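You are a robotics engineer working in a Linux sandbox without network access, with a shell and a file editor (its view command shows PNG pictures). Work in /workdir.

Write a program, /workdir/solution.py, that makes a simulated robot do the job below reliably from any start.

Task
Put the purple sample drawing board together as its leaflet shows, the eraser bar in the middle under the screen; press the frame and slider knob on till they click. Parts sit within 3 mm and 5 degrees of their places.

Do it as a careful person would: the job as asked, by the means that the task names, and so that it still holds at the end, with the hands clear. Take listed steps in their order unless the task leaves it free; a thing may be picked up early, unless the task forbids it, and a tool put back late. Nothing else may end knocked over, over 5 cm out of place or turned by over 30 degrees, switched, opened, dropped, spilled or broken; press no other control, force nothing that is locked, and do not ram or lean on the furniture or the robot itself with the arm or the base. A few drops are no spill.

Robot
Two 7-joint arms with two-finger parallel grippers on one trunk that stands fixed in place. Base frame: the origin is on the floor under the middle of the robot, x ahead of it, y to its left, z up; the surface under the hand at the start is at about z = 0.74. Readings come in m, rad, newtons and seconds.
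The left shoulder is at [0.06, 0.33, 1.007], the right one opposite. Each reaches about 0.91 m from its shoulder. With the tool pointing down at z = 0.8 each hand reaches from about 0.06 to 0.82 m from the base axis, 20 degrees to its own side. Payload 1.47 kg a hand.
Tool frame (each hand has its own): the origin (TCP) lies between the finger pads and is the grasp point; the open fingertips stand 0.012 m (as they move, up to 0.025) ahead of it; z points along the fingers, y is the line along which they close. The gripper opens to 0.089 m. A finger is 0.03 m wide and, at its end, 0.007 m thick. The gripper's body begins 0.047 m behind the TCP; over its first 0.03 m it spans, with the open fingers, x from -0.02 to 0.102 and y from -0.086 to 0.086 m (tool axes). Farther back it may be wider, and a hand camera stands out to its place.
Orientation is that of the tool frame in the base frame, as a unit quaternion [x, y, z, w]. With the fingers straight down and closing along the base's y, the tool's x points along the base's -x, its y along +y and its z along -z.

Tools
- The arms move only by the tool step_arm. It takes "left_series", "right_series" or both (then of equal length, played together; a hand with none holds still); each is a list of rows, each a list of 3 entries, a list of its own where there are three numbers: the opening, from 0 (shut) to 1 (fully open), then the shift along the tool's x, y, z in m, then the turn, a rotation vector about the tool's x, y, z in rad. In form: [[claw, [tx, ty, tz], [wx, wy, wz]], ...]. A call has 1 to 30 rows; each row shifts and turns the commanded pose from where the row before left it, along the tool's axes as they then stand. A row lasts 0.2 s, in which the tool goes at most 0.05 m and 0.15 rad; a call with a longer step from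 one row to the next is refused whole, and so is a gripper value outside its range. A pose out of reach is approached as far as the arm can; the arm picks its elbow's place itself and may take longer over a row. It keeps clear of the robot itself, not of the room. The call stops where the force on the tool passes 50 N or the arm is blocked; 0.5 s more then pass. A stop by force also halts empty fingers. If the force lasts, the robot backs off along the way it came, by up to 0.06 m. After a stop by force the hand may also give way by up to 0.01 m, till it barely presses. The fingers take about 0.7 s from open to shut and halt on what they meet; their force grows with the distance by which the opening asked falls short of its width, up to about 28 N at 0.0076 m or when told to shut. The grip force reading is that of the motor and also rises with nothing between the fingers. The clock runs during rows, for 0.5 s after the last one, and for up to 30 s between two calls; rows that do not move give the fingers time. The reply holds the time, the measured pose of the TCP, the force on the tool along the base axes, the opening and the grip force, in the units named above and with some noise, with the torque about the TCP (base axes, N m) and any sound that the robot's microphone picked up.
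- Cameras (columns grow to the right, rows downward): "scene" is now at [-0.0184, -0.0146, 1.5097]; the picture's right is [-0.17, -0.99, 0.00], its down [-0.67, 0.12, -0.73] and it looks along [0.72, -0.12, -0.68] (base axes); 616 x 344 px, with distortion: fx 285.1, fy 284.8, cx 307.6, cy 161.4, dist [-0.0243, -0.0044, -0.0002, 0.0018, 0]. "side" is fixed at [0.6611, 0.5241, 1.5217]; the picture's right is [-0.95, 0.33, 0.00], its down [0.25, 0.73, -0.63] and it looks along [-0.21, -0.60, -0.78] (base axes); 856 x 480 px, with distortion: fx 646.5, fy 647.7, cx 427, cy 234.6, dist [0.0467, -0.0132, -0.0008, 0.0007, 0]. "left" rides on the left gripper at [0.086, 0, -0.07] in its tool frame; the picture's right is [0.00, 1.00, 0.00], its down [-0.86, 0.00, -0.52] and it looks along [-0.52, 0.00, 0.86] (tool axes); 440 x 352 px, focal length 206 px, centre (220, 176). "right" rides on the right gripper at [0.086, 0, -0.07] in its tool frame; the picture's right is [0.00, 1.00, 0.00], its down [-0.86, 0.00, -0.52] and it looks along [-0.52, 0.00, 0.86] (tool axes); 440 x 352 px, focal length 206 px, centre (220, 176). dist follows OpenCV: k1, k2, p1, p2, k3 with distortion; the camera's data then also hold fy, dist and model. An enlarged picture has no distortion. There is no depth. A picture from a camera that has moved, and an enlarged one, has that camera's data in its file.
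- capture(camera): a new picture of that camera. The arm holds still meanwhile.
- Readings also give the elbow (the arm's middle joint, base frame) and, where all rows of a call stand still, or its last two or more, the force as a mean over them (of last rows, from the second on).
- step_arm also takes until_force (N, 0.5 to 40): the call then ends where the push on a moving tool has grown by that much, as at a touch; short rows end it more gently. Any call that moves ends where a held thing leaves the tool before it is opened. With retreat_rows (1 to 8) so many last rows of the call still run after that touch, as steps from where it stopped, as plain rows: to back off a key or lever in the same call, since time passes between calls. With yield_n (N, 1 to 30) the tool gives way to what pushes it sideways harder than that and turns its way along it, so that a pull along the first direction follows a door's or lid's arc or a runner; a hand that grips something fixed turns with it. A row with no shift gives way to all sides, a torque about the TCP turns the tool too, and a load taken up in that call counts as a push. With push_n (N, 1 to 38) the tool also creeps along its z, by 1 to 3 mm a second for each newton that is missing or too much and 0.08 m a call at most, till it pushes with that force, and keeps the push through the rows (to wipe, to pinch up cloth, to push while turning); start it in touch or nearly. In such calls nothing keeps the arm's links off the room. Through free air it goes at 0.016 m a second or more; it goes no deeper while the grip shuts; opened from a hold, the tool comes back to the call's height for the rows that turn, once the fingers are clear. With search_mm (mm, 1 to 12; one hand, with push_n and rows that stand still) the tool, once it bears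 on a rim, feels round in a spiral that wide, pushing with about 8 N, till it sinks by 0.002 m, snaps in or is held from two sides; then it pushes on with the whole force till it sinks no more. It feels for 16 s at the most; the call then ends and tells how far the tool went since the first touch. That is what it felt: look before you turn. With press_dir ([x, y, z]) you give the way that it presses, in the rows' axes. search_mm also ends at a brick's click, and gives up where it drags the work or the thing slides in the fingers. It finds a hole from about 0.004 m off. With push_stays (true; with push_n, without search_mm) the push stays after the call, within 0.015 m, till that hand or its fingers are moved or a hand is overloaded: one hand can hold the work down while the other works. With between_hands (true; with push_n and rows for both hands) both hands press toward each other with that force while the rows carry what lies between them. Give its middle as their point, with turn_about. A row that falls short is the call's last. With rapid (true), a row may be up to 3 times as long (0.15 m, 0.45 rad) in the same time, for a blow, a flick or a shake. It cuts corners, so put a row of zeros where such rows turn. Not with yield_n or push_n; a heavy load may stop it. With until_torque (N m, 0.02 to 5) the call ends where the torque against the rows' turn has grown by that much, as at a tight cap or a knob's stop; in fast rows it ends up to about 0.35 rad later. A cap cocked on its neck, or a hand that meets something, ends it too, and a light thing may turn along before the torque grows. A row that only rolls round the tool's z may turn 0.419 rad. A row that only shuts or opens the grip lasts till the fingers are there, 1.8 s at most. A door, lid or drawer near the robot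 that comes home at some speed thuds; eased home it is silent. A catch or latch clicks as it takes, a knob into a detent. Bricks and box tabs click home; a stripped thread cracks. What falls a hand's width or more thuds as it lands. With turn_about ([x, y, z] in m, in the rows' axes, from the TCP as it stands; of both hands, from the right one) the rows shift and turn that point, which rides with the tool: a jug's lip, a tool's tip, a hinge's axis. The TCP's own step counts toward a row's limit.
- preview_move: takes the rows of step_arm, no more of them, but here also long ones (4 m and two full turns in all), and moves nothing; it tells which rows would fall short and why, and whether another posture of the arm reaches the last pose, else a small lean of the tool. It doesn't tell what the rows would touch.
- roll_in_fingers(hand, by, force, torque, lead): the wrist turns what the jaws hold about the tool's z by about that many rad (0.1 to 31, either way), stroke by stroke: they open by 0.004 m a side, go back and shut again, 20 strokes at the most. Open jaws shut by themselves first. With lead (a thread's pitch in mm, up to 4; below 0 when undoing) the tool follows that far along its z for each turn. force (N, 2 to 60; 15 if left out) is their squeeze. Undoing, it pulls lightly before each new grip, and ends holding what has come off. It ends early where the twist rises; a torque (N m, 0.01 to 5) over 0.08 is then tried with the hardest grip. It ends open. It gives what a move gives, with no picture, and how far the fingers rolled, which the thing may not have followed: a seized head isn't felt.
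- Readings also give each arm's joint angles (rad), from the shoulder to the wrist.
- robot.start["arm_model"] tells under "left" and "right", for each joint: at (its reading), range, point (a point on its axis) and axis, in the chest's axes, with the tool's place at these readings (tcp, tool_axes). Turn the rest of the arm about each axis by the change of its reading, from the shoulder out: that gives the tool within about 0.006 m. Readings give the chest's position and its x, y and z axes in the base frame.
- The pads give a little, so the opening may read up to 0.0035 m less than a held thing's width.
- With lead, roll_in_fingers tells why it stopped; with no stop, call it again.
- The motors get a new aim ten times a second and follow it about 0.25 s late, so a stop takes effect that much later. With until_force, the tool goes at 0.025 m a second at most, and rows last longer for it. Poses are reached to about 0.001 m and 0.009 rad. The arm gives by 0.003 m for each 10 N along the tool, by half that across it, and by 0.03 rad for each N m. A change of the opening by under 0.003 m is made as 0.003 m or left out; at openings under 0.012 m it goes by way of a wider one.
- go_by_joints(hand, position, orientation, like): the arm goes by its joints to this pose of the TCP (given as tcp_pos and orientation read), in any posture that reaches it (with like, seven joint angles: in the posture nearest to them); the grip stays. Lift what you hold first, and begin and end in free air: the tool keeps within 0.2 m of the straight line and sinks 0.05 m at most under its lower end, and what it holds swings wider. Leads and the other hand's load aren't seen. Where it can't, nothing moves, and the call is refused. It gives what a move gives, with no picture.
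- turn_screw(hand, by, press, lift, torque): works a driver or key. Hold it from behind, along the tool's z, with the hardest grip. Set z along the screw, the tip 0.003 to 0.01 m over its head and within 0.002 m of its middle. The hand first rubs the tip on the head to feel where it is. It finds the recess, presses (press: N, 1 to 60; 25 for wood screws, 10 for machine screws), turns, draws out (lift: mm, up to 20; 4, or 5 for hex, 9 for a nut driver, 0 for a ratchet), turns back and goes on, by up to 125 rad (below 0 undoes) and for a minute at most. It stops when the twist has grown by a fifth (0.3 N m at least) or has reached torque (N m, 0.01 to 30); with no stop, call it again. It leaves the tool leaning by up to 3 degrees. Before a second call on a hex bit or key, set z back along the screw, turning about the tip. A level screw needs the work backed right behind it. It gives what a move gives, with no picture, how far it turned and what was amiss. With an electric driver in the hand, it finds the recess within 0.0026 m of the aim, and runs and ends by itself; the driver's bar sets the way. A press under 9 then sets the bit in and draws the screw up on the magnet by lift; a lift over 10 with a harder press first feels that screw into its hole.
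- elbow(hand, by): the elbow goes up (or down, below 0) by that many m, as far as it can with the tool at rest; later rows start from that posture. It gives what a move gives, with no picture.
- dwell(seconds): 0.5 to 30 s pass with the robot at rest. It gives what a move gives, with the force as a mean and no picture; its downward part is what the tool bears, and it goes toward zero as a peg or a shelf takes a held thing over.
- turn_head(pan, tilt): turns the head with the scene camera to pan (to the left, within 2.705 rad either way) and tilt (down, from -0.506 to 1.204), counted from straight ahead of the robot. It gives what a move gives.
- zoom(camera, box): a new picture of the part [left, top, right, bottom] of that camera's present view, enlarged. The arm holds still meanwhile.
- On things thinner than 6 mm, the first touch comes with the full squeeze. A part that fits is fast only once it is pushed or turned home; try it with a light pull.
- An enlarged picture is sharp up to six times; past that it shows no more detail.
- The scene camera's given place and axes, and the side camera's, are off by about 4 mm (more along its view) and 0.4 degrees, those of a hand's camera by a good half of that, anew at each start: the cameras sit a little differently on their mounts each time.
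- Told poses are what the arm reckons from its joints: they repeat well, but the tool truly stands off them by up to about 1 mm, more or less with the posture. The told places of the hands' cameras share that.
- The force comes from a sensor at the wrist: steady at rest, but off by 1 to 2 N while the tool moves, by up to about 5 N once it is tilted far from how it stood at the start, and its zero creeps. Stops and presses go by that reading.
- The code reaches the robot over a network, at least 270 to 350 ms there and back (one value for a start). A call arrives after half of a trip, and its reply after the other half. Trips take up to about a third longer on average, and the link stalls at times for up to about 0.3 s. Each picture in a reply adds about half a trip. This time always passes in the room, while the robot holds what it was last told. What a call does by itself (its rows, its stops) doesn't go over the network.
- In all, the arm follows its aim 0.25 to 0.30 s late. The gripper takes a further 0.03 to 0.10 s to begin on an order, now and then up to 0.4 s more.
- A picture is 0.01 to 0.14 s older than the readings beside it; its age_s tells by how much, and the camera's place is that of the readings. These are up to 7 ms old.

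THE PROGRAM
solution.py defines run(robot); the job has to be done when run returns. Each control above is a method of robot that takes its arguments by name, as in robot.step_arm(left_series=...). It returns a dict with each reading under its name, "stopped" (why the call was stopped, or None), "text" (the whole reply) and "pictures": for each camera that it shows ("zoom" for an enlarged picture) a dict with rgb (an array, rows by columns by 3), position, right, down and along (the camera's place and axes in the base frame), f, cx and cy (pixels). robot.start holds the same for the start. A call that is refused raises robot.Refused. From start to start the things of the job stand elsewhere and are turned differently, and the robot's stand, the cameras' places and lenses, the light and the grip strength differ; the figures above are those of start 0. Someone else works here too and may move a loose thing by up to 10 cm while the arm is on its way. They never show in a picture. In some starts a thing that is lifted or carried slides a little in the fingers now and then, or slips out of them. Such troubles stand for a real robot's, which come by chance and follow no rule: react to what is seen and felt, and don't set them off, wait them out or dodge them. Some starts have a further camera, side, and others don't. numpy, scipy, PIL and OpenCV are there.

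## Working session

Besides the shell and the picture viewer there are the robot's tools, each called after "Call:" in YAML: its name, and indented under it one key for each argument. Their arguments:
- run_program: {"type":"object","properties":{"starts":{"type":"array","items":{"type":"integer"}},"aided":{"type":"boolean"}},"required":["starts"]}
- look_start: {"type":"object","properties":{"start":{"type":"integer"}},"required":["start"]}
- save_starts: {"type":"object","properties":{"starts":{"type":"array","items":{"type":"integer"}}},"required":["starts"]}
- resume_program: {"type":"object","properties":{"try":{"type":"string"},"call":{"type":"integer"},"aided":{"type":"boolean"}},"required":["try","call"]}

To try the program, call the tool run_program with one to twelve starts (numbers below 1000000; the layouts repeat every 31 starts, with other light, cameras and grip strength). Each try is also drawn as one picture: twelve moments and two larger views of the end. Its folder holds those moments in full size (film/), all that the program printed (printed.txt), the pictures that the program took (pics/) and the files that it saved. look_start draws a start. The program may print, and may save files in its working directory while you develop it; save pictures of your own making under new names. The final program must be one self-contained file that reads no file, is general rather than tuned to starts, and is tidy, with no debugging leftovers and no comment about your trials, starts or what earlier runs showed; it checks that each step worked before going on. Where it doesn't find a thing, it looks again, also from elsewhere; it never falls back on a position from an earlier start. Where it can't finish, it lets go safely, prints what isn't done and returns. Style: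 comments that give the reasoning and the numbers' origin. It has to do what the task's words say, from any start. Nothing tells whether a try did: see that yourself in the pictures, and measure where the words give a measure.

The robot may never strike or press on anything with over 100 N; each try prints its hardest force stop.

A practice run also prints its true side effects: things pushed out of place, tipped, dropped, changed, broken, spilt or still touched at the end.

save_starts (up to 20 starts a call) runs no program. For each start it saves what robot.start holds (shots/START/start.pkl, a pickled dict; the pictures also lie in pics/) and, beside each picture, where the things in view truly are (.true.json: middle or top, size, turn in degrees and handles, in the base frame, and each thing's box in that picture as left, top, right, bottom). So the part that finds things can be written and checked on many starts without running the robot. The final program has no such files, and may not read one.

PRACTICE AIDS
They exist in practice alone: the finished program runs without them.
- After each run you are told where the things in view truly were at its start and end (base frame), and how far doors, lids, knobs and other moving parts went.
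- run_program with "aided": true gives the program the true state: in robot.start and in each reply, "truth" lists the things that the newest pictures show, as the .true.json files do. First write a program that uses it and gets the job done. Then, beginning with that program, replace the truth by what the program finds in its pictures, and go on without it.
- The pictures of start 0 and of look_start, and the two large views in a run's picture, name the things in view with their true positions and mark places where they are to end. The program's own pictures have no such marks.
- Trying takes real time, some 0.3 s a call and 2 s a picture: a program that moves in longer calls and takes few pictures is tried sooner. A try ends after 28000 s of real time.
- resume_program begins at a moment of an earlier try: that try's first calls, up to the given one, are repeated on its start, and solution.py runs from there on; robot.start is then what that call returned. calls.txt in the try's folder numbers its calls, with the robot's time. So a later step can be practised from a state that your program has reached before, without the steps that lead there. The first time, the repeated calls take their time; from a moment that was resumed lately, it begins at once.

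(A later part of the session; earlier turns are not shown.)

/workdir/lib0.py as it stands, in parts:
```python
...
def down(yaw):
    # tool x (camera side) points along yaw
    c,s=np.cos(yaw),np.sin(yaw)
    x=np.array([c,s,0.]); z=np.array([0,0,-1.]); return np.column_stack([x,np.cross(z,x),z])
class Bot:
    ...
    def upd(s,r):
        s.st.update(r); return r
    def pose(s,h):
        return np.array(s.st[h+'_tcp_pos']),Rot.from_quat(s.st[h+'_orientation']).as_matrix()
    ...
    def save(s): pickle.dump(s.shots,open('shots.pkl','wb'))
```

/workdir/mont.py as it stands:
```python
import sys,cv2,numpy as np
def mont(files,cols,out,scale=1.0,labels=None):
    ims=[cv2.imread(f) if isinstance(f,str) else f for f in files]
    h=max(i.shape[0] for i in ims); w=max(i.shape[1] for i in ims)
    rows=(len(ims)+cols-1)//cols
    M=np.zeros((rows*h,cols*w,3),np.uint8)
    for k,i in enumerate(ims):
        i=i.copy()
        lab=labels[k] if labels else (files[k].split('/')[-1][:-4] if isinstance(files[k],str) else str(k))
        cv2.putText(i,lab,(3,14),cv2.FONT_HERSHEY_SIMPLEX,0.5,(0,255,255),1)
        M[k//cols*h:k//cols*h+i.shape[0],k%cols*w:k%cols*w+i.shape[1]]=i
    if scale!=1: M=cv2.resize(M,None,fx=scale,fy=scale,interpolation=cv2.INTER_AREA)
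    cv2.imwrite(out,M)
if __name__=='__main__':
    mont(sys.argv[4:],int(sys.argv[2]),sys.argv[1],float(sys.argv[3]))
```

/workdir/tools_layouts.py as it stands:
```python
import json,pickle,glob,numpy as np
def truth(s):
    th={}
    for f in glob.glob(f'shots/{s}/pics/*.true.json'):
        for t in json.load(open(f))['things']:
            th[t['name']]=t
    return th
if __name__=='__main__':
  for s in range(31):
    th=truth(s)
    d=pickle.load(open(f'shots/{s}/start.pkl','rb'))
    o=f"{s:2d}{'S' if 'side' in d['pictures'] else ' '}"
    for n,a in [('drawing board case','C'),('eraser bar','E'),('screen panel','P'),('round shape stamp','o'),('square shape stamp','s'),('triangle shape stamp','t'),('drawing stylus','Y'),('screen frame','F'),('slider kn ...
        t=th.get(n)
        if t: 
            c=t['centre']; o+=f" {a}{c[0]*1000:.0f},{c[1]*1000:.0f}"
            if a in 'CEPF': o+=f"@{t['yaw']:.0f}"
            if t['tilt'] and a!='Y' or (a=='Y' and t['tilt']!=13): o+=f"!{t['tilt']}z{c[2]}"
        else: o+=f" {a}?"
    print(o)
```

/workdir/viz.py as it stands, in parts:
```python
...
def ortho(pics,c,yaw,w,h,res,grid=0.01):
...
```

Call:
run_program:
  starts: [0]
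  aided: true

```text
start 0: the program ran to its end; ended at 88 s after 75 calls; force stops 0; side effects: none; picture: runs/006_start0/film.png
truly, at the start (base frame, m): drawing board case middle [0.607, -0.09, 0.75], turned -90.0 degrees; eraser bar middle [0.501, 0.092, 0.752], turned 170.0 degrees; screen panel middle [0.726, 0.113, 0.76], turned -91.0 degrees; round shape stamp middle [0.74, 0.009, 0.751], turned 97.0 degrees; square shape stamp middle [0.509, 0.221, 0.751], turned 46.0 degrees; triangle shape stamp middle [0.48, -0.154, 0.751], turned -101.0 degrees; drawing stylus middle [0.565, 0.115, 0.761], turned -91.0 degrees; screen frame middle [0.534, -0.29, 0.748], turned -176.0 degrees; slider knob middle [0.743, -0.26, 0.747], turned 93.0 degrees; capital a sign letter middle [0.575, 0.295, 0.765], turned 170.0 degrees; parts rest middle [0.656, 0.114, 0.75], turned -91.0 degrees; capital h sign letter middle [0.56, 0.38, 0.765], turned -78.0 degrees; capital h sign letter middle [0.66, 0.27, 0.765], turned -82.0 degrees; capital b sign letter middle [0.645, 0.345, 0.765], turned -110.0 degrees; drawing board leaflet middle [0.892, -0.1, 0.873], turned -90.0 degrees; capital t sign letter middle [0.555, 0.47, 0.765], turned -125.0 degrees
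truly, at the end (base frame, m): drawing board case middle [0.607, -0.09, 0.75], turned -90.0 degrees; eraser bar middle [0.501, 0.092, 0.752], turned 170.0 degrees; screen panel middle [0.726, 0.113, 0.76], turned -91.0 degrees; round shape stamp middle [0.74, 0.009, 0.751], turned 97.0 degrees; square shape stamp middle [0.509, 0.221, 0.751], turned 46.0 degrees; triangle shape stamp middle [0.48, -0.154, 0.751], turned -101.0 degrees; drawing stylus middle [0.565, 0.115, 0.761], turned -91.0 degrees; screen frame middle [0.534, -0.29, 0.748], turned -176.0 degrees; slider knob middle [0.743, -0.26, 0.747], turned 93.0 degrees; drawing board leaflet middle [0.892, -0.1, 0.873], turned -90.0 degrees; capital h sign letter middle [0.56, 0.38, 0.765], turned -78.0 degrees; capital a sign letter middle [0.575, 0.295, 0.765], turned 170.0 degrees; capital t sign letter middle [0.555, 0.47, 0.765], turned -125.0 degrees; capital b sign letter middle [0.645, 0.345, 0.765], turned -110.0 degrees; capital h sign letter middle [0.66, 0.27, 0.765], turned -82.0 degrees; capital r sign letter middle [0.55, 0.57, 0.765], turned -30.0 degrees
truly, parts that move: pink birthday box left side turns from 90 (shut) to 0 (open) degrees: -0 at the start, -0 to -0 on the way, -0 at the end; pink birthday box left back ear turns from 90 (shut) to 0 (open) degrees: 0 at the start, 0 to 0 on the way, 0 at the end; pink birthday box left front ear turns from 90 (shut) to 0 (open) degrees: -0 at the start, -0 to -0 on the way, -0 at the end
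    1.0653] None F [0.0, -0.1, 0.2] gap 0.0888 []
move left [0.74  0.009 0.811] err [-0.6 93.6 27.1] [-0.0096 -0.0085  0.5252] None F [-0.2, 0.4, 0.1] gap 0.0888 []
move left [0.74  0.009 0.811] err [-1.  76.2 21.1] [-0.0029 -0.0098 -0.2713] None F [0.0, -0.1, 0.0] gap 0.0888 []
move left [0.45 0.35 0.95] err [-1.7 -4.3 -0.1] [ 0.0013 -0.0043  0.001 ] None F [-0.2, 0.6, 0.4] gap 0.0888 []
move right [ 0.5528 -0.2832  0.838 ] err [0.  1.  0.4] [-0.0023  0.0016  0.0006] None F [-0.3, 0.5, 0.2] gap 0.0888 []
move right [ 0.5493 -0.3029  0.838 ] err [ 0.4 -1.3 -0.4] [ 0.0068 -0.0046 -0.0023] None F [-0.1, 0.1, 0.0] gap 0.0888 []
move right [ 0.534 -0.31   0.838] err [-0.7  0.6 -0.5] [-0.0028  0.0057  0.    ] None F [-0.2, 0.1, -0.1] gap 0.0888 []
move right [ 0.5167 -0.3     0.838 ] err [0.9 0.3 0.3] [-0.0028 -0.0049  0.0022] None F [-0.2, 0.1, 0.1] gap 0.0888 []
move right [ 0.48  -0.154  0.811] err [-0.3 -0.5  0.3] [-0.0052 -0.003  -0.0017] None F [0.2, -0.1, -0.2] gap 0.0888 []
move right [ 0.48  -0.154  0.811] err [0.2 0.3 0.7] [ 0.0089 -0.0005  0.0072] None F [-0.2, 0.1, -0.1] gap 0.0888 []
move right [ 0.48  -0.154  0.811] err [-0.1  1.  -0.3] [ 0.     0.006 -0.004] None F [-0.1, 0.1, 0.0] gap 0.0888 []
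move right [ 0.743 -0.26   0.807] err [ 0.5 -1.2  1. ] [ 0.004  0.004 -0.006] None F [0.0, 0.0, 0.0] gap 0.0888 []
move right [ 0.743 -0.26   0.807] err [-0.6  0.6  0.1] [-0.0082 -0.0022  0.0017] None F [0.0, 0.3, 0.0] gap 0.0888 []
fine [0, 0, 0] [0. 0. 0.] [-1.  -1.7 -2.7] 70.0
fine [0, 0, 0] [0. 0. 0.] [-1.  -1.7 -2.7] 71.1
fine [0.0005, 0, 0] [0. 0. 0.] [-1.  -1.7 -2.7] 72.1
fine [0.0005, 0, 0] [ 0.6 -0.8  0.1] [-1.  -1.7 -2.7] 73.1
fine [0.0005, 0, 0] [ 1.2 -0.2 -0.1] [-1.  -1.7 -2.7] 74.2
fine [-0.0005, 0, 0] [ 1.2 -0.2 -0. ] [-1.  -1.7 -2.7] 75.2
fine [-0.0005, 0, 0] [ 0.5 -0.8  0.1] [-1.  -1.7 -2.7] 76.2
fine [-0.0005, 0, 0] [-0.2  0.1  0. ] [-1.  -1.7 -2.7] 77.2
fine [0, 0.0005, 0] [-0.2  0.1  0. ] [-1.  -1.7 -2.7] 78.3
fine [0, 0.0005, 0] [-0.9  0.6 -0.1] [-1.  -1.7 -2.7] 79.4
fine [0, 0.0005, 0] [ 0.1  1.6 -0.1] [-1.  -1.7 -2.7] 80.4
fine [0, -0.0005, 0] [-0.   1.5 -0. ] [-1.  -1.7 -2.7] 81.5
fine [0, -0.0005, 0] [-0.1  0.3 -0.2] [-2.7 -0.7 -2.7] 82.5
fine [0, -0.0005, 0] [-0.1  0.3 -0.1] [-1.  -1.7 -2.7] 83.5
fine [0, 0, 0.0005] [-0.2  0.3 -0.1] [-1.  -1.7 -2.7] 84.6
fine [0, 0, 0.0005] [-0.2  0.1  0.9] [-1.  -1.7 -2.7] 85.6
fine [0, 0, -0.0005] [-0.2  0.1  0. ] [-1.  -1.7 -2.7] 86.7
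fine [0, 0, -0.0005] [-0.2  0.1  0.1] [-1.  -1.7 -2.7] 87.7
```

```bash
cd /workdir; head -20 runs/006_start0/printed.txt | cut -c1-130; python3 -c "
from viz import *
from mont import mont
S=pickle.load(open('runs/006_start0/shots.pkl','rb'))
S=[s for s in S if s['tag']!='case']
mont([s['rgb'][...,::-1] for s in S],4,'tmp/m.png',labels=[str(i)+s['tag'] for i,s in enumerate(S)])
"
```

```text
move right [ 0.45 -0.4   1.  ] err [-0.3  0.2  0.1] [ 0.0019 -0.0006 -0.0019] None F [-0.4, -0.3, -0.3] gap 0.0888 []
move left [ 0.637 -0.09   0.88 ] err [-0.9 -0.3 -0.4] [0. 0. 0.] None F [-0.3, 0.1, 0.2] gap 0.0888 []
move left [ 0.622 -0.116  0.88 ] err [ 5.3 11.9 -0.7] [-0.0038 -0.0025  0.3955] None F [0.0, 0.1, 0.0] gap 0.0888 []
move left [ 0.592 -0.116  0.88 ] err [29.6 11.2  0. ] [-0.0074 -0.0043  1.2476] None F [-0.6, 0.0, 0.3] gap 0.0888 []
move left [0.491  0.0747 0.822 ] err [ 113.5 -157.4   50.8] [-0.0065 -0.0013  1.0928] None F [0.3, -0.3, 0.2] gap 0.0888 []
move left [0.511  0.0747 0.822 ] err [ 0.3  0.6 -0.2] [ 0.0017 -0.001  -0.0018] None F [0.1, -0.3, 0.3] gap 0.0888 []
move left [0.5207 0.0885 0.822 ] err [ 0.7 -0.3 -0.6] [-0.0023 -0.0038  0.0043] None F [-0.4, -0.1, 0.3] gap 0.0888 []
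move left [0.509 0.221 0.811] err [-0.9 -0.8 -0.1] [-0.0058  0.0025 -0.0017] None F [-0.2, -0.1, 0.4] gap 0.0888 []
move left [0.509 0.221 0.811] err [0.4 0.8 0.1] [0.0023 0.0033 0.1996] None F [0.0, 0.3, 0.2] gap 0.0888 []
move left [0.509 0.221 0.811] err [0.3 0.8 0.1] [0.0039 0.0018 1.2468] None F [-0.1, 0.1, -0.1] gap 0.0888 []
move left [0.5521 0.0997 0.831 ] err [-42.8 122.1 -19.9] [0.0039 0.0018 1.2468] None F [0.1, 0.2, -0.1] gap 0.0888 []
move left [0.5718 0.0962 0.831 ] err [-53.6 103.9 -17. ] [0.0079 0.0043 0.1728] None F [0.1, 0.2, 0.0] gap 0.0888 []
move left [0.5847 0.1115 0.831 ] err [ 0.3 -0.6  0. ] [ 0.0035 -0.0063  0.0063] None F [-0.1, 0.1, 0.0] gap 0.0888 []
move left [0.7457 0.1095 0.84  ] err [-2.2 -0.9 -0.1] [-0.002   0.0002 -0.0057] None F [-0.3, -0.9, 0.3] gap 0.0888 []
move left [0.7389 0.0977 0.84  ] err [ 3.2  7.5 -0.5] [-0.0054 -0.0019  0.4104] None F [-0.1, -0.4, 0.2] gap 0.0888 []
move left [0.726 0.093 0.84 ] err [14.2 11.5 -0.7] [-0.0059  0.      1.0653] None F [0.0, -0.1, 0.2] gap 0.0888 []
move left [0.74  0.009 0.811] err [-0.6 93.6 27.1] [-0.0096 -0.0085  0.5252] None F [-0.2, 0.4, 0.1] gap 0.0888 []
move left [0.74  0.009 0.811] err [-1.  76.2 21.1] [-0.0029 -0.0098 -0.2713] None F [0.0, -0.1, 0.0] gap 0.0888 []
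move left [0.45 0.35 0.95] err [-1.7 -4.3 -0.1] [ 0.0013 -0.0043  0.001 ] None F [-0.2, 0.6, 0.4] gap 0.0888 []
move right [ 0.5528 -0.2832  0.838 ] err [0.  1.  0.4] [-0.0023  0.0016  0.0006] None F [-0.3, 0.5, 0.2] gap 0.0888 []
```

View /workdir/tmp/m.png

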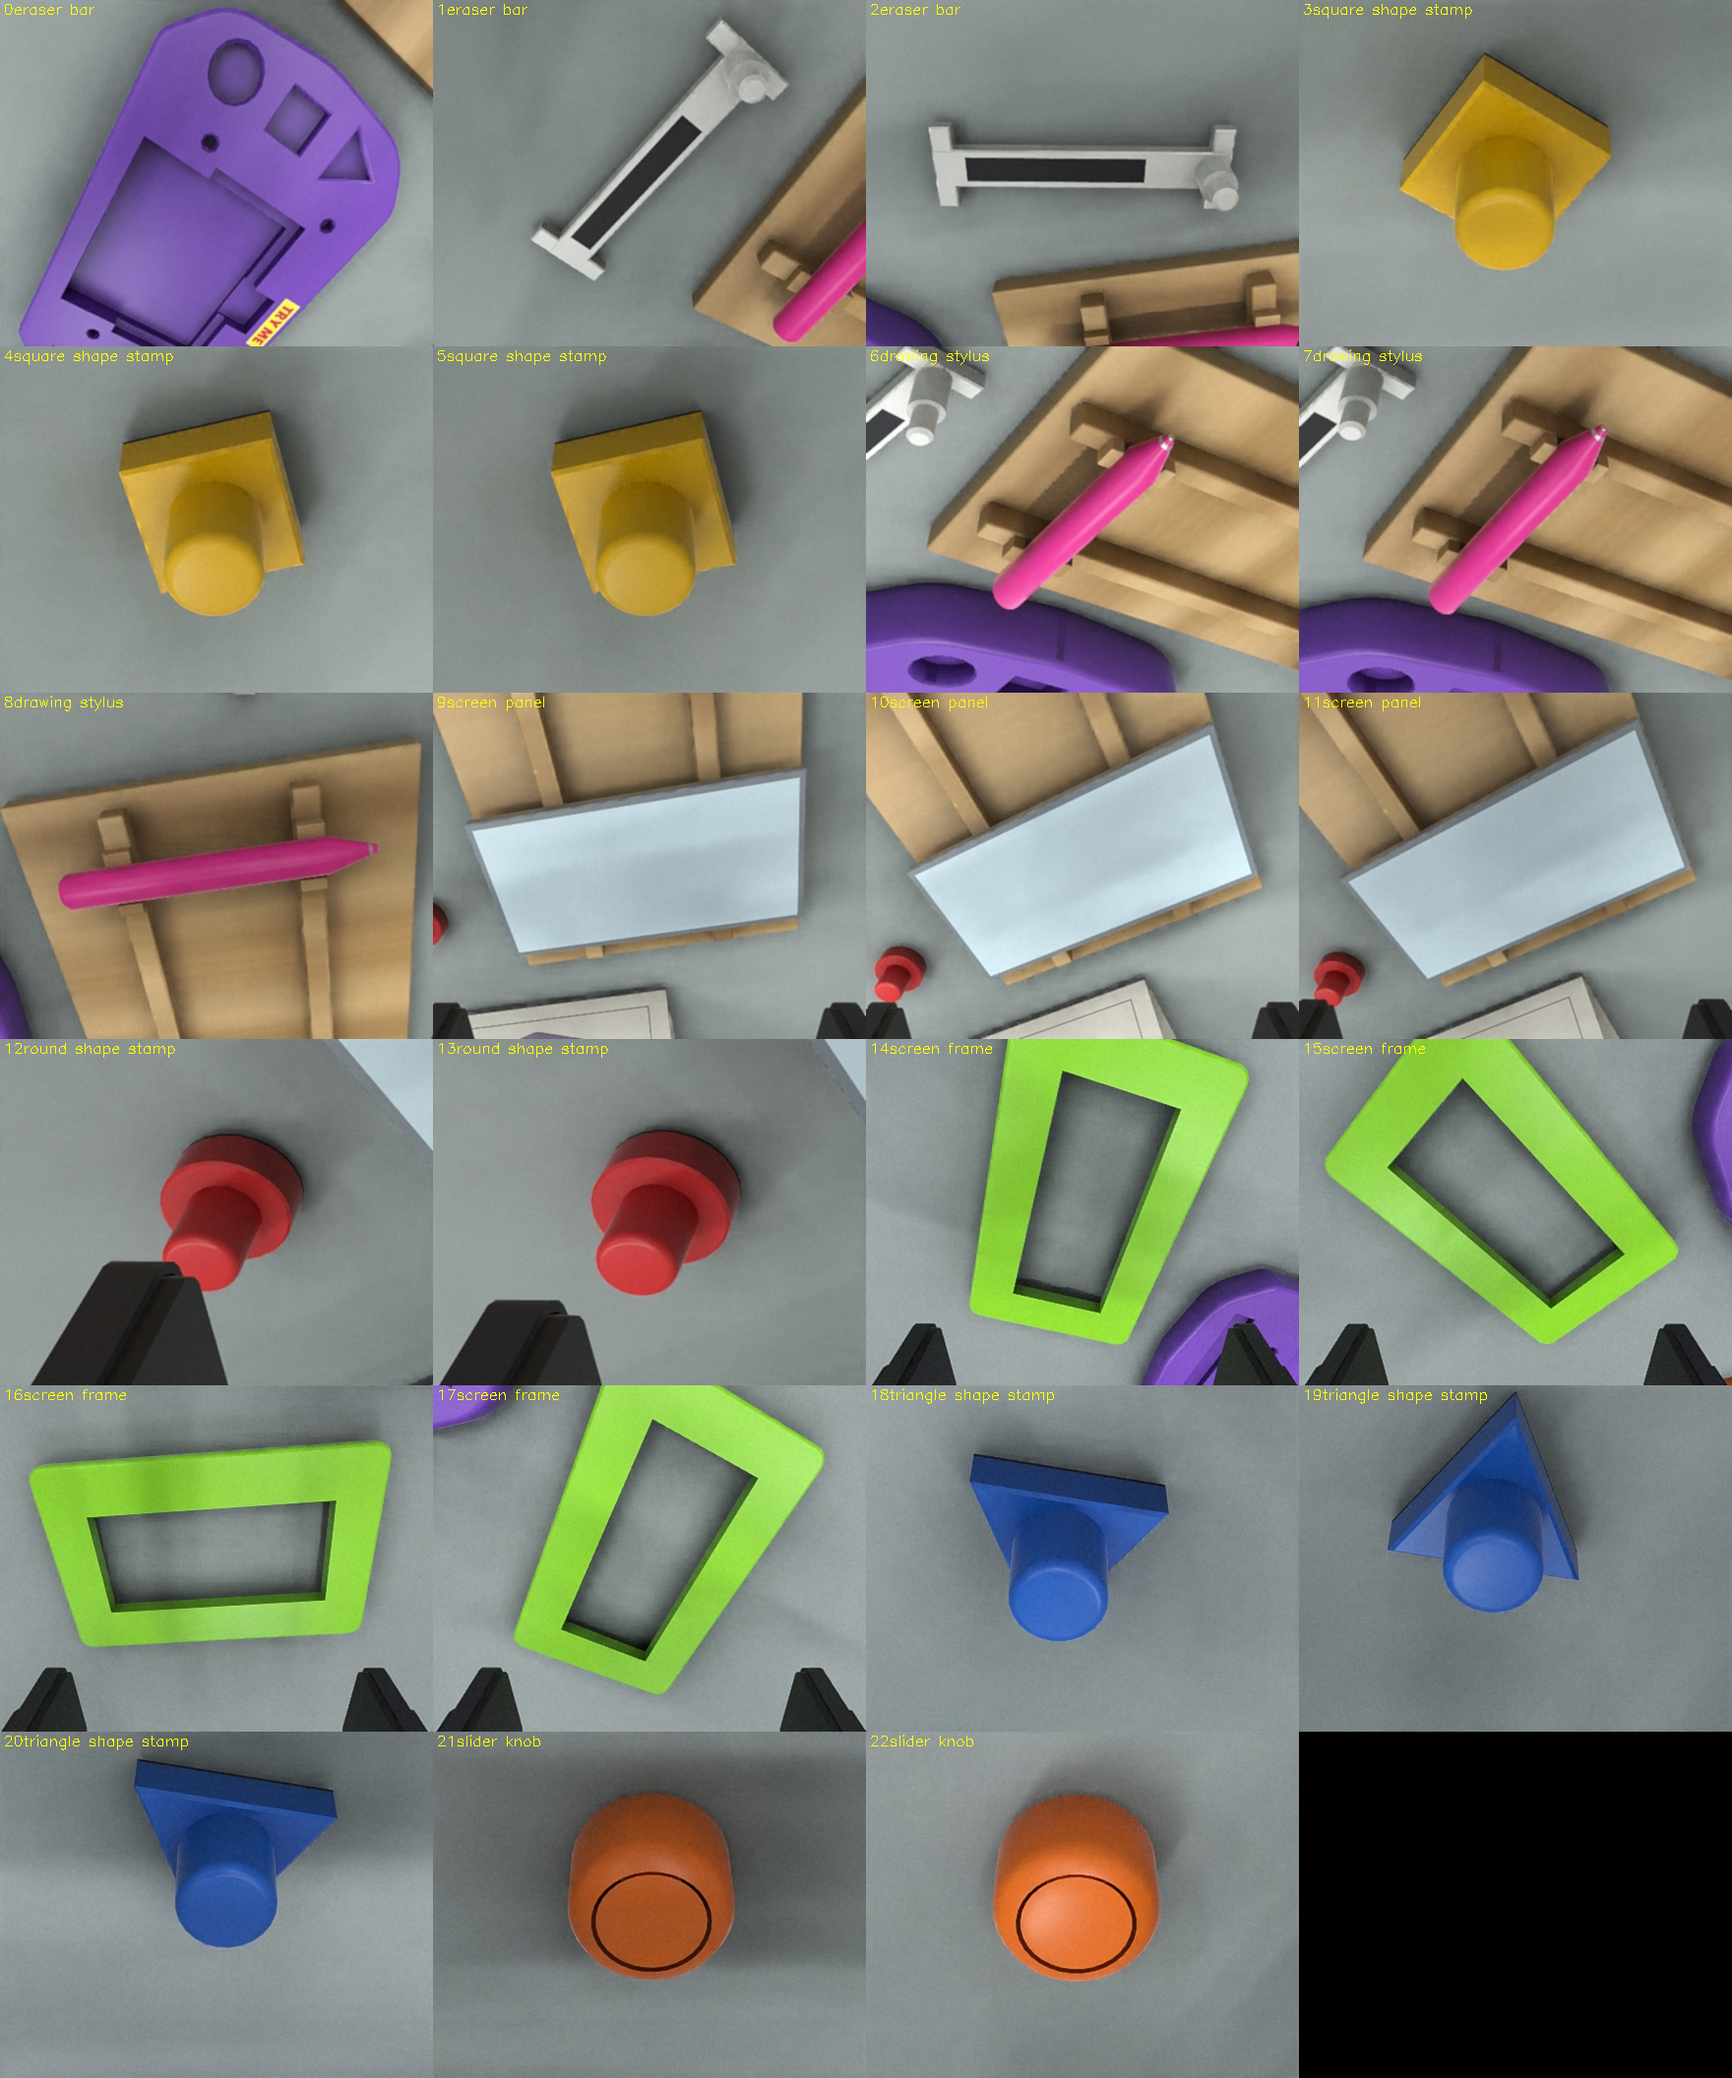

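```bash
cd /workdir
python3 - <<'E'
from tools_layouts import *
import pickle
names=['eraser bar','screen panel','round shape stamp','square shape stamp','triangle shape stamp','drawing stylus','screen frame','slider knob']
tg=dict(zip(names,[(0,-.013),(0,.008),(-.096,-.036),(-.096,0),(-.096,.033),(.097,0),(0,.008),(0,-.053)]))
for s in range(31):
    th=truth(s); c=th['drawing board case']; a=np.radians(c['yaw']); R=np.array([[np.cos(a),-np.sin(a)],[np.sin(a),np.cos(a)]])
    o=f'{s:2d}'
    for n,k in zip(names,'EPostYFK'):
        p=np.array(th[n]['centre'][:2]); q=np.array(c['centre'][:2])+R@tg[n]
        d=[[np.linalg.norm(x-[0.06,y]) for x in (p,q)] for y in (0.33,-0.33)]
        i=int(np.argmin([max(x) for x in d]))
        if max(d[i])>0.715: o+=f" {k}:{'LR'[i]}{d[i][0]*1e3:.0f}/{d[i][1]*1e3:.0f}"
    print(o)
E
cat > exp.py <<'E'
def run(robot):
    b=Bot(robot)
    for h,sg in (('left',1),('right',-1)):
        for tgt,yaw in (([0.74,0.0,0.77],180),([0.70,0.1*sg,0.77],180+sg*100),([0.78,0.33*sg,0.77],180+sg*60),([0.6,0.0,0.77],180-sg*100)):
            rows=b.rows(h,tgt,down(np.radians(yaw)),step=1)
            p0,R0=b.pose(h)
            r=robot.preview_move(**{h+'_series':[[1,list(R0.T@(np.array(tgt)-p0)),[0,0,0]],[1,[0,0,0],[0,0,-np.radians(yaw-180)]]]})
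            print(h,tgt,yaw,{k:v for k,v in r.items()})
E
cat lib0.py exp.py > solution.py
```

```text
 0 o:L752/605
 1 E:L730/592 K:L739/557
 2 s:R720/656 t:L716/707
 3 o:L736/576 t:R686/722 K:R728/594
 4 E:L725/623 K:R765/438
 5 o:L785/605 t:R727/670
 6 t:L752/622
 7 s:L723/625 t:R732/668 K:R724/619
 8 o:L747/550 s:R728/434
 9
10 t:L758/636
11 o:R745/656 t:L730/684
12 P:L725/669 K:R753/581
13
14
15 o:R728/672 t:L752/622
16 o:R721/640 Y:L521/719 K:L721/617
17
18 o:L766/490 t:L739/458
19 P:L706/715 o:L518/784 s:L667/798 t:R590/773 K:R768/727
20 o:R721/594 t:L790/508
21 s:L727/561
22 o:R795/607 s:R750/629
23 t:R704/726 K:L733/589
24 t:R719/635
25 P:L719/634 o:R745/657
26 E:L632/737 P:L710/718 o:L801/806 K:R785/697
27 o:L739/550 K:L775/477
28 o:R793/741 s:L724/656 t:L769/688 Y:L527/735 F:R501/721
29
30 K:L728/648
```

Call:
run_program:
  starts: [0]

```text
start 0: the program ran to its end; ended at 2 s after 8 calls; force stops 0; side effects: none; picture: runs/007_start0/film.png
truly, at the start (base frame, m): drawing board case middle [0.607, -0.09, 0.75], turned -90.0 degrees; eraser bar middle [0.501, 0.092, 0.752], turned 170.0 degrees; screen panel middle [0.726, 0.113, 0.76], turned -91.0 degrees; round shape stamp middle [0.74, 0.009, 0.751], turned 97.0 degrees; square shape stamp middle [0.509, 0.221, 0.751], turned 46.0 degrees; triangle shape stamp middle [0.48, -0.154, 0.751], turned -101.0 degrees; drawing stylus middle [0.565, 0.115, 0.761], turned -91.0 degrees; screen frame middle [0.534, -0.29, 0.748], turned -176.0 degrees; slider knob middle [0.743, -0.26, 0.747], turned 93.0 degrees; capital a sign letter middle [0.575, 0.295, 0.765], turned 170.0 degrees; parts rest middle [0.656, 0.114, 0.75], turned -91.0 degrees; capital h sign letter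 middle [0.56, 0.38, 0.765], turned -78.0 degrees; capital h sign letter middle [0.66, 0.27, 0.765], turned -82.0 degrees; capital b sign letter middle [0.645, 0.345, 0.765], turned -110.0 degrees; drawing board leaflet middle [0.892, -0.1, 0.873], turned -90.0 degrees; capital t sign letter middle [0.555, 0.47, 0.765], turned -125.0 degrees
truly, at the end (base frame, m): drawing board case middle [0.607, -0.09, 0.75], turned -90.0 degrees; eraser bar middle [0.501, 0.092, 0.752], turned 170.0 degrees; screen panel middle [0.726, 0.113, 0.76], turned -91.0 degrees; round shape stamp middle [0.74, 0.009, 0.751], turned 97.0 degrees; square shape stamp middle [0.509, 0.221, 0.751], turned 46.0 degrees; triangle shape stamp middle [0.48, -0.154, 0.751], turned -101.0 degrees; drawing stylus middle [0.565, 0.115, 0.761], turned -91.0 degrees; screen frame middle [0.534, -0.29, 0.748], turned -176.0 degrees; slider knob middle [0.743, -0.26, 0.747], turned 93.0 degrees; capital a sign letter middle [0.575, 0.295, 0.765], turned 170.0 degrees; parts rest middle [0.656, 0.114, 0.75], turned -91.0 degrees; capital h sign letter middle [0.56, 0.38, 0.765], turned -78.0 degrees; capital h sign letter middle [0.66, 0.27, 0.765], turned -82.0 degrees; capital b sign letter middle [0.645, 0.345, 0.765], turned -110.0 degrees; drawing board leaflet middle [0.892, -0.1, 0.873], turned -90.0 degrees; capital t sign letter middle [0.555, 0.47, 0.765], turned -125.0 degrees
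left [0.74, 0.0, 0.77] 180 {'stopped': None, 'text': 'left hand would fall short: row 1, 2 (row 1: the arm is stretched; short by 0.038 m and 0.0 rad; no clear posture reaches the last pose from here; it does with the tool turned by [0.0, -0.524, 0.0] rad about the base axes)', 'left hand would fall short': 'row 1, 2 (row 1: the arm is stretched; short by 0.038 m and 0.0 rad; no clear posture reaches the last pose from here; it does with the tool turned by [0.0, -0.524, 0.0] rad about the base axes)', 'pictures': {}}
left [0.7, 0.1, 0.77] 280 {'stopped': None, 'text': 'every row is in reach', 'every row is in reach': '', 'pictures': {}}
left [0.78, 0.33, 0.77] 240 {'stopped': None, 'text': 'every row is in reach', 'every row is in reach': '', 'pictures': {}}
left [0.6, 0.0, 0.77] 80 {'stopped': None, 'text': 'left hand would fall short: row 2 (row 2: joint 7 at its end (1 is at the shoulder); short by 0.0 m and 0.681 rad; another posture of the arm reaches the last pose)', 'left hand would fall short': 'row 2 (row 2: joint 7 at its end (1 is at the shoulder); short by 0.0 m and 0.681 rad; another posture of the arm reaches the last pose)', 'pictures': {}}
right [0.74, 0.0, 0.77] 180 {'stopped': None, 'text': 'right hand would fall short: row 1, 2 (row 1: the arm is stretched; short by 0.049 m and 0.0 rad; no clear posture reaches the last pose from here; it does with the tool turned by [0.367, -0.367, 0.0] rad about the base axes)', 'right hand would fall short': 'row 1, 2 (row 1: the arm is stretched; short by 0.049 m and 0.0 rad; no clear posture reaches the last pose from here; it does with the tool turned by [0.367, -0.367, 0.0] rad about the base axes)', 'pictures': {}}
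right [0.7, -0.1, 0.77] 80 {'stopped': None, 'text': 'every row is in reach', 'every row is in reach': '', 'pictures': {}}
right [0.78, -0.33, 0.77] 120 {'stopped': None, 'text': 'every row is in reach', 'every row is in reach': '', 'pictures': {}}
right [0.6, 0.0, 0.77] 280 {'stopped': None, 'text': 'right hand would fall short: row 2 (row 2: joint 7 at its end (1 is at the shoulder); short by 0.0 m and 0.681 rad; another posture of the arm reaches the last pose)', 'right hand would fall short': 'row 2 (row 2: joint 7 at its end (1 is at the shoulder); short by 0.0 m and 0.681 rad; another posture of the arm reaches the last pose)', 'pictures': {}}
```

```bash
cd /workdir
python3 - <<'E'
from viz import *
from mont import mont
ims=[];L=[0,3,8,9,12,13,18,19,22,26,28,29]
for s in L:
    d=pickle.load(open(f'shots/{s}/start.pkl','rb'))
    ims.append(ortho([d['pictures']['side']],[0.68,0.03,0.74],-np.pi/2,0.8,0.56,0.00135,grid=0.1))
mont(ims,3,'tmp/m.png',labels=[str(s) for s in L])
E
```

```text
(no output)
```

View /workdir/tmp/m.png

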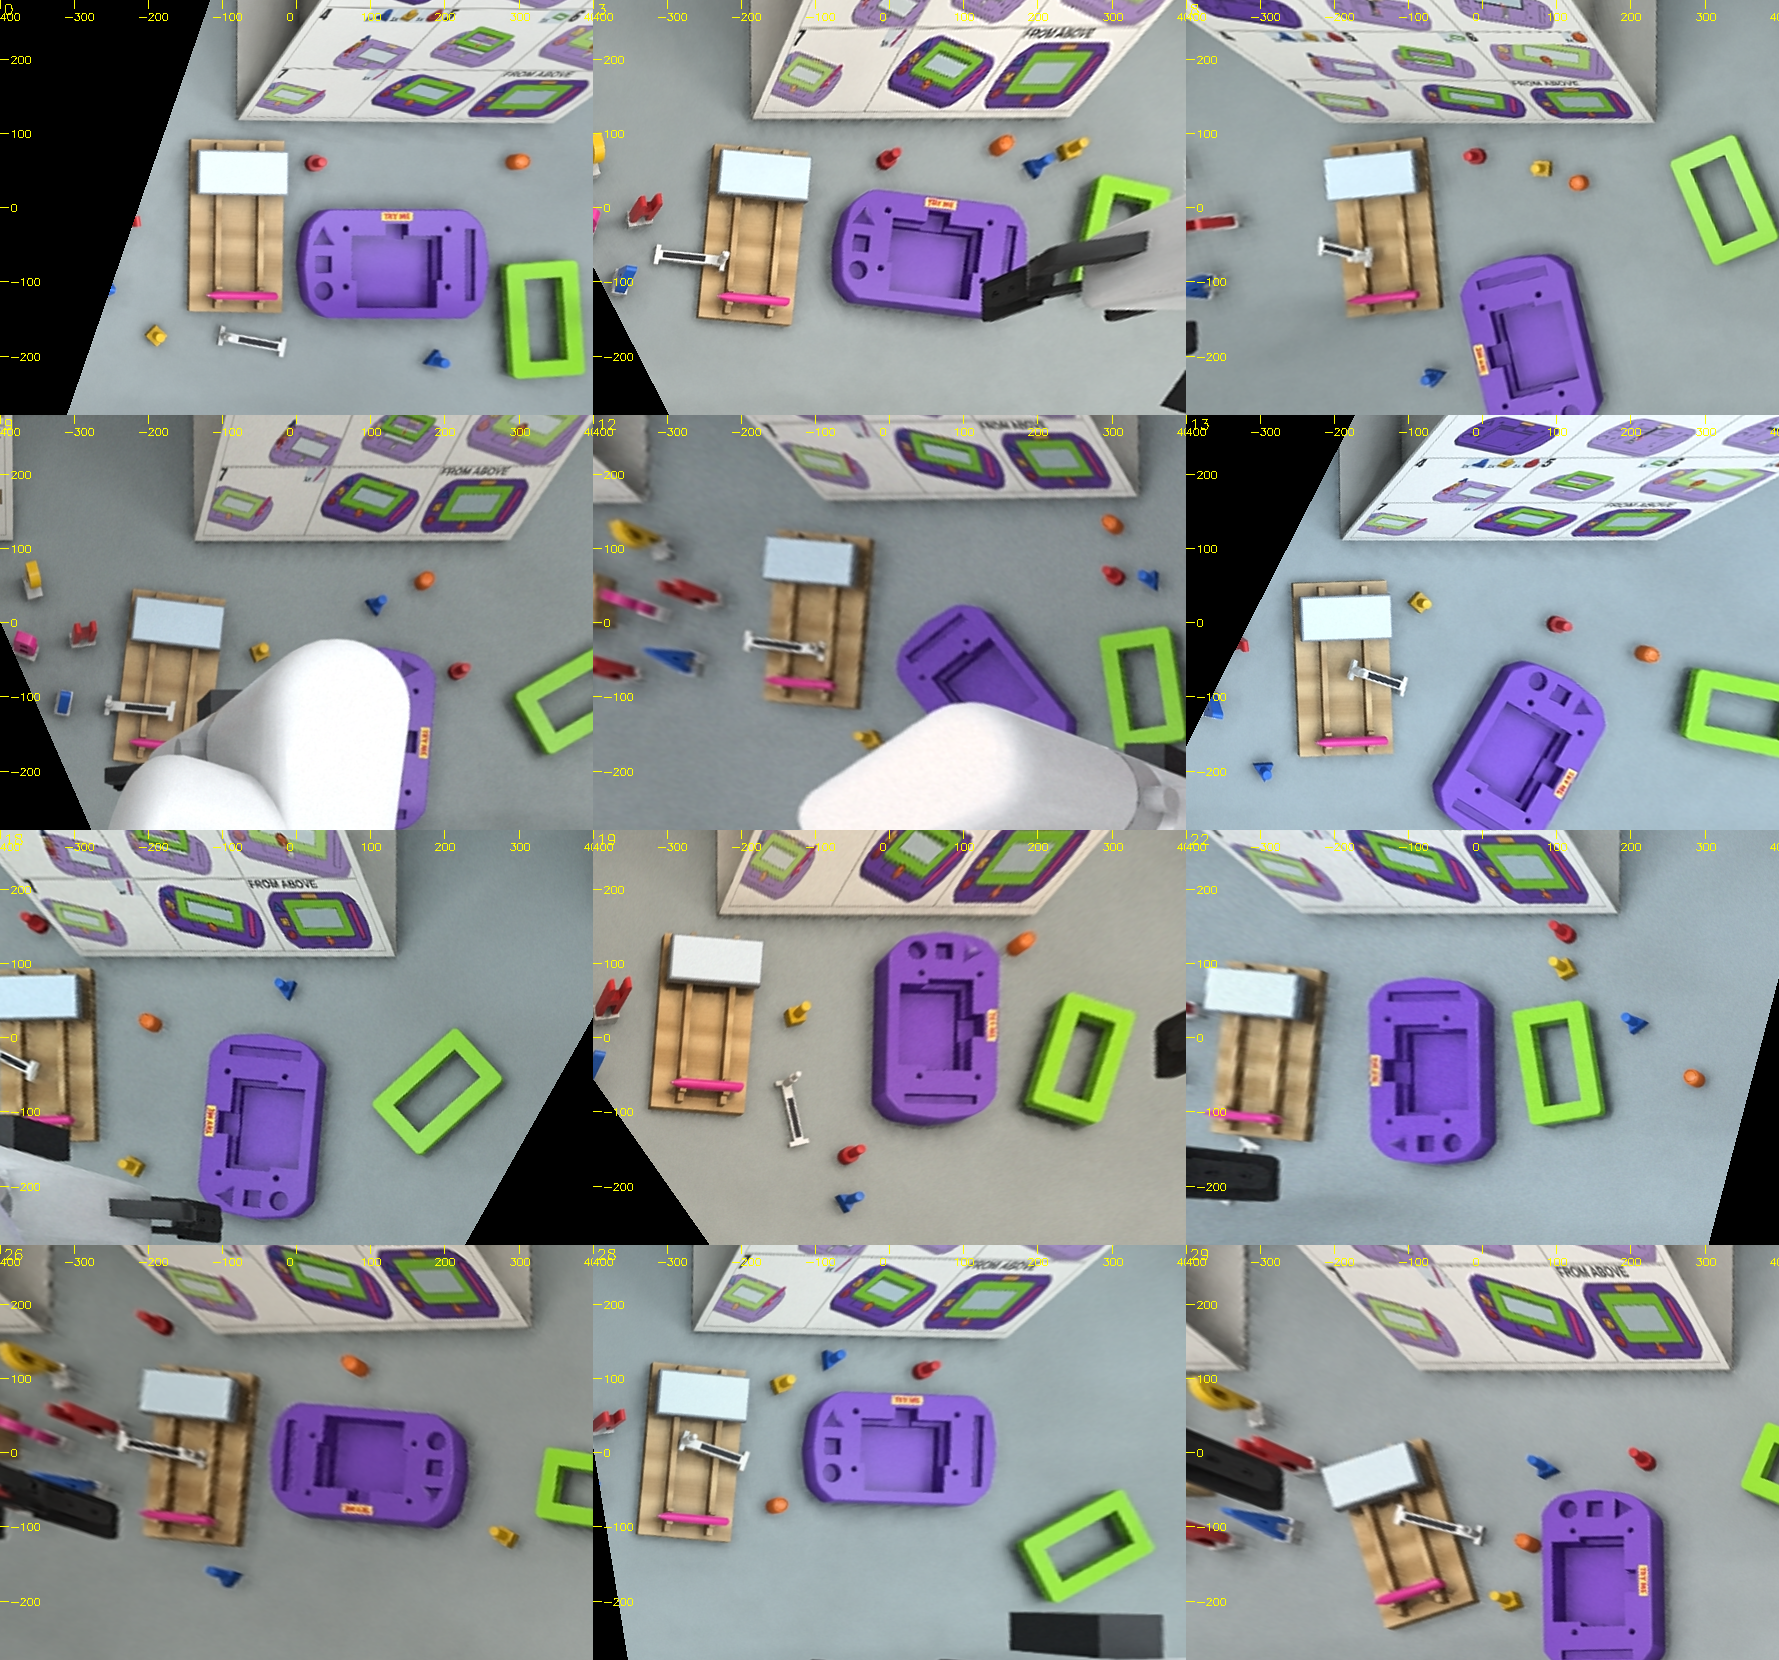

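```bash
cd /workdir
cat >> lib0.py <<'E'
SH={'left':np.array([0.06,0.33]),'right':np.array([0.06,-0.33])}
def wrap(a): return (a+np.pi)%(2*np.pi)-np.pi
def head(h,p): return np.arctan2(p[1]-SH[h][1],p[0]-SH[h][0])
def split(R):
    z=R[:,2]; ax=np.cross([0,0,-1.],z); n=np.linalg.norm(ax); t=ax/max(n,1e-12)*np.arctan2(n,-z[2])
    x=Rot.from_rotvec(-t).apply(R[:,0]); return np.arctan2(x[1],x[0]),t
def go(s,h,p,R,g=None,step=0.04,**k):
    if g is not None: s.grip[h]=g
    p0,R0=s.pose(h); p=np.array(p,float); y0,t0=split(R0); y1,t1=split(R)
    j7=s.st[h+'_joint angles'][6]*(1 if h=='left' else -1)
    r0=j7+wrap(y0-head(h,p0)-j7); mid=-0.3 if h=='left' else 0.3
    r1=mid+wrap(y1-head(h,p)-mid)
    n=int(max(1,np.ceil(np.linalg.norm(p-p0)/step),np.ceil((abs(r1-r0)+abs(head(h,p)-head(h,p0))+np.linalg.norm(t1-t0))/0.13)))
    rows=[];pc,Rc=p0,R0
    for i in range(1,n+1):
        a=i/n; pn=p0+a*(p-p0); Rn=Rot.from_rotvec(t0+a*(t1-t0)).as_matrix()@down(r0+a*(r1-r0)+head(h,pn))
        rows.append([s.grip[h],list(map(float,Rc.T@(pn-pc))),list(map(float,Rot.from_matrix(Rc.T@Rn).as_rotvec()))]); pc,Rc=pn,Rn
    for i in range(0,len(rows),30): r=s.upd(s.r.step_arm(**{h+'_series':rows[i:i+30]},**k))
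    p1,R1=s.pose(h)
    e=(p1-p)*1e3
    if np.abs(e).max()>3 or r['stopped']: print('go',h,np.round(p,4),'err',np.round(e,1),np.round(Rot.from_matrix(R1@R.T).as_rotvec(),3),r['stopped'],'F',r[h+'_contact_force'],'gap',r[h+'_finger_gap'])
    return r
Bot.go=go
def tilted(yaw,t):
    return down(yaw)@Rot.from_rotvec([0,t,0]).as_matrix()
def scene_zoom(s,X,size,tag):
    c=s.r.start['pictures']['scene']; d=np.array(X)-c['position']; z=d@c['along']
    u=c['cx']+c['f']*d@c['right']/z; v=c['cy']+c['f']*d@c['down']/z; hh=c['f']*size/2/z
    r=s.upd(s.r.zoom(camera='scene',box=[float(u-hh*1.79),float(v-hh),float(u+hh*1.79),float(v+hh)]))
    s.shots.append(dict(r['pictures']['zoom'],tag=tag,pose=s.pose('right'),poseL=s.pose('left'),gap=s.st['right_finger_gap']))
Bot.scene_zoom=scene_zoom
E
cat > exp.py <<'E'
def run(robot):
    b=Bot(robot)
    T={t['name']:t for t in robot.start['truth']}
    b.go('left',[0.40,0.45,1.0],down(np.pi*1.3))
    # gripper seen side-on by the head camera
    P=np.array([0.50,-0.10,1.0]); v=P-robot.start['pictures']['scene']['position']; v/=np.linalg.norm(v)
    rt=np.cross(v,[0,0,1]); rt/=np.linalg.norm(rt); z=np.cross(v,rt)
    for tag,x,g in (('side',rt,1.0),('side',rt,0.15),('back',v,0.15),('back',v,1.0),('back',v,0.7)):
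        R=np.column_stack([x,np.cross(z,x),z])
        b.go('right',P,R,g=g); b.go('right',P,R); b.go('right',P,R)
        b.scene_zoom(P-0.05*z,0.19,tag)
    # fingertip height against the opening
    for g in (1.0,0.7,0.3,0.15,0.0):
        b.go('right',[0.42,-0.2,0.775],down(1.0),g=g); b.go('right',[0.42,-0.2,0.775],down(1.0))
        r=b.go('right',[0.42,-0.2,0.745],down(1.0),step=0.001,until_force=3)
        print('touch',g,r['right_tcp_pos'],r['right_finger_gap'],r['right_contact_force'])
    print(r['text'])
    for t in (0.35,-0.35):
        b.go('right',[0.42,-0.2,0.79],tilted(1.0,t),g=0.15)
        r=b.go('right',[0.42,-0.2,0.76],tilted(1.0,t),step=0.001,until_force=3)
        print('touch tilt',t,r['right_tcp_pos'],r['right_finger_gap'],r['right_contact_force'],r['right_wrist_torque'])
    b.go('right',[0.42,-0.2,0.85],down(1.0),g=1)
    b.save()
E
cat lib0.py exp.py > solution.py
```

```text
(no output)
```

Call:
run_program:
  starts: [0]
  aided: true

```text
start 0: the program ran to its end; ended at 90 s after 45 calls; force stops 0; side effects: none; picture: runs/008_start0/film.png
truly, at the start (base frame, m): drawing board case middle [0.607, -0.09, 0.75], turned -90.0 degrees; eraser bar middle [0.501, 0.092, 0.752], turned 170.0 degrees; screen panel middle [0.726, 0.113, 0.76], turned -91.0 degrees; round shape stamp middle [0.74, 0.009, 0.751], turned 97.0 degrees; square shape stamp middle [0.509, 0.221, 0.751], turned 46.0 degrees; triangle shape stamp middle [0.48, -0.154, 0.751], turned -101.0 degrees; drawing stylus middle [0.565, 0.115, 0.761], turned -91.0 degrees; screen frame middle [0.534, -0.29, 0.748], turned -176.0 degrees; slider knob middle [0.743, -0.26, 0.747], turned 93.0 degrees; capital a sign letter middle [0.575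, 0.295, 0.765], turned 170.0 degrees; parts rest middle [0.656, 0.114, 0.75], turned -91.0 degrees; capital h sign letter middle [0.56, 0.38, 0.765], turned -78.0 degrees; capital h sign letter middle [0.66, 0.27, 0.765], turned -82.0 degrees; capital b sign letter middle [0.645, 0.345, 0.765], turned -110.0 degrees; drawing board leaflet middle [0.892, -0.1, 0.873], turned -90.0 degrees; capital t sign letter middle [0.555, 0.47, 0.765], turned -125.0 degrees
truly, at the end (base frame, m): drawing board case middle [0.607, -0.09, 0.75], turned -90.0 degrees; eraser bar middle [0.501, 0.092, 0.752], turned 170.0 degrees; screen panel middle [0.726, 0.113, 0.76], turned -91.0 degrees; round shape stamp middle [0.74, 0.009, 0.751], turned 97.0 degrees; square shape stamp middle [0.509, 0.221, 0.751], turned 46.0 degrees; triangle shape stamp middle [0.48, -0.154, 0.751], turned -101.0 degrees; drawing stylus middle [0.565, 0.115, 0.761], turned -91.0 degrees; screen frame middle [0.534, -0.29, 0.748], turned -176.0 degrees; slider knob middle [0.743, -0.26, 0.747], turned 93.0 degrees; capital t sign letter middle [0.555, 0.47, 0.765], turned -125.0 degrees; capital h sign letter middle [0.56, 0.38, 0.765], turned -78.0 degrees; capital r sign letter middle [0.55, 0.57, 0.765], turned -30.0 degrees; capital a sign letter middle [0.575, 0.295, 0.765], turned 170.0 degrees; capital b sign letter middle [0.645, 0.345, 0.765], turned -110.0 degrees; capital y sign letter middle [0.555, 0.67, 0.765], turned 10.0 degrees; birthday sign stand middle [0.682, 0.57, 0.774], turned -90.0 degrees
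   -0.001] stopped in row 17 (right hand): the force on the tool changed by as much as was asked; the commanded pose now lies on the row's line, as far along as the tool got F [-0.2, 0.2, 0.0] gap 0.0624
touch 0.7 [0.4201, -0.1996, 0.7602] 0.0624 [-0.2, 0.2, 0.0]
go right [ 0.42  -0.2    0.745] err [ 0.7  0.8 19.8] [ 0.     0.    -0.001] stopped in row 1 (right hand): the force on the tool changed by as much as was asked; the commanded pose now lies on the row's line, as far along as the tool got F [0.0, 0.2, 0.3] gap 0.0264
touch 0.3 [0.4207, -0.1992, 0.7648] 0.0264 [0.0, 0.2, 0.3]
go right [ 0.42  -0.2    0.745] err [ 0.6  0.5 20. ] [ 0.001 -0.002 -0.001] stopped in row 11 (right hand): the force on the tool changed by as much as was asked; the commanded pose now lies on the row's line, as far along as the tool got F [-0.2, 0.2, 0.1] gap 0.0137
touch 0.15 [0.4206, -0.1995, 0.765] 0.0137 [-0.2, 0.2, 0.1]
go right [ 0.42  -0.2    0.745] err [ 0.5  0.6 19. ] [-0.     0.004 -0.003] None F [1.3, -0.2, 2.7] gap 0.0
touch 0.0 [0.4205, -0.1994, 0.764] 0.0 [1.3, -0.2, 2.7]
clock: 72.4
left_tcp_pos: [0.4003, 0.4498, 0.9998]
left_orientation: [-0.453, 0.891, -0.001, 0.001]
left_contact_force: [-0.3, -0.3, 0.1]
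left_wrist_torque: [0.03, -0.04, 0.0]
left_finger_gap: 0.0888
left_gripper_force: 0.0
left_joint angles: [0.251, -0.454, -0.506, 2.325, -0.227, 1.225, -2.335]
left_elbow: [-0.0179, 0.3759, 1.2901]
right_tcp_pos: [0.4205, -0.1994, 0.764]
right_orientation: [0.878, 0.478, -0.002, -0.001]
right_contact_force: [1.3, -0.2, 2.7]
right_wrist_torque: [-0.02, -0.05, 0.02]
right_finger_gap: 0.0
right_gripper_force: 23.0
right_joint angles: [-0.614, 0.248, 0.902, 2.548, -0.428, 0.48, -0.339]
right_elbow: [0.1681, -0.356, 1.2828]
right joints allow a turn about the tool's z of: [3.665, -3.142]
chest position: [-0.0001, -0.0001, 1.007]
chest axes: [[1.0, 0.0, -0.0001], [0.0, 1.0, 0.0], [0.0001, 0.0, 1.0]]
head pan, tilt: [-0.173, 0.752]
go right [ 0.42 -0.2   0.76] err [ 0.3 -0.5  8.5] [-0.002  0.001  0.002] stopped in row 24 (right hand): the force on the tool changed by as much as was asked; the commanded pose now lies on the row's line, as far along as the tool got F [-0.1, 0.2, 0.1] gap 0.0127
touch tilt 0.35 [0.4203, -0.2005, 0.7685] 0.0127 [-0.1, 0.2, 0.1] [-0.03, -0.03, 0.01]
go right [ 0.42 -0.2   0.76] err [-0.4  0.   8.8] [-0.003 -0.006 -0.002] None F [1.0, -0.5, 2.4] gap 0.0127
touch tilt -0.35 [0.4196, -0.2, 0.7688] 0.0127 [1.0, -0.5, 2.4] [-0.02, -0.04, 0.0]
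```

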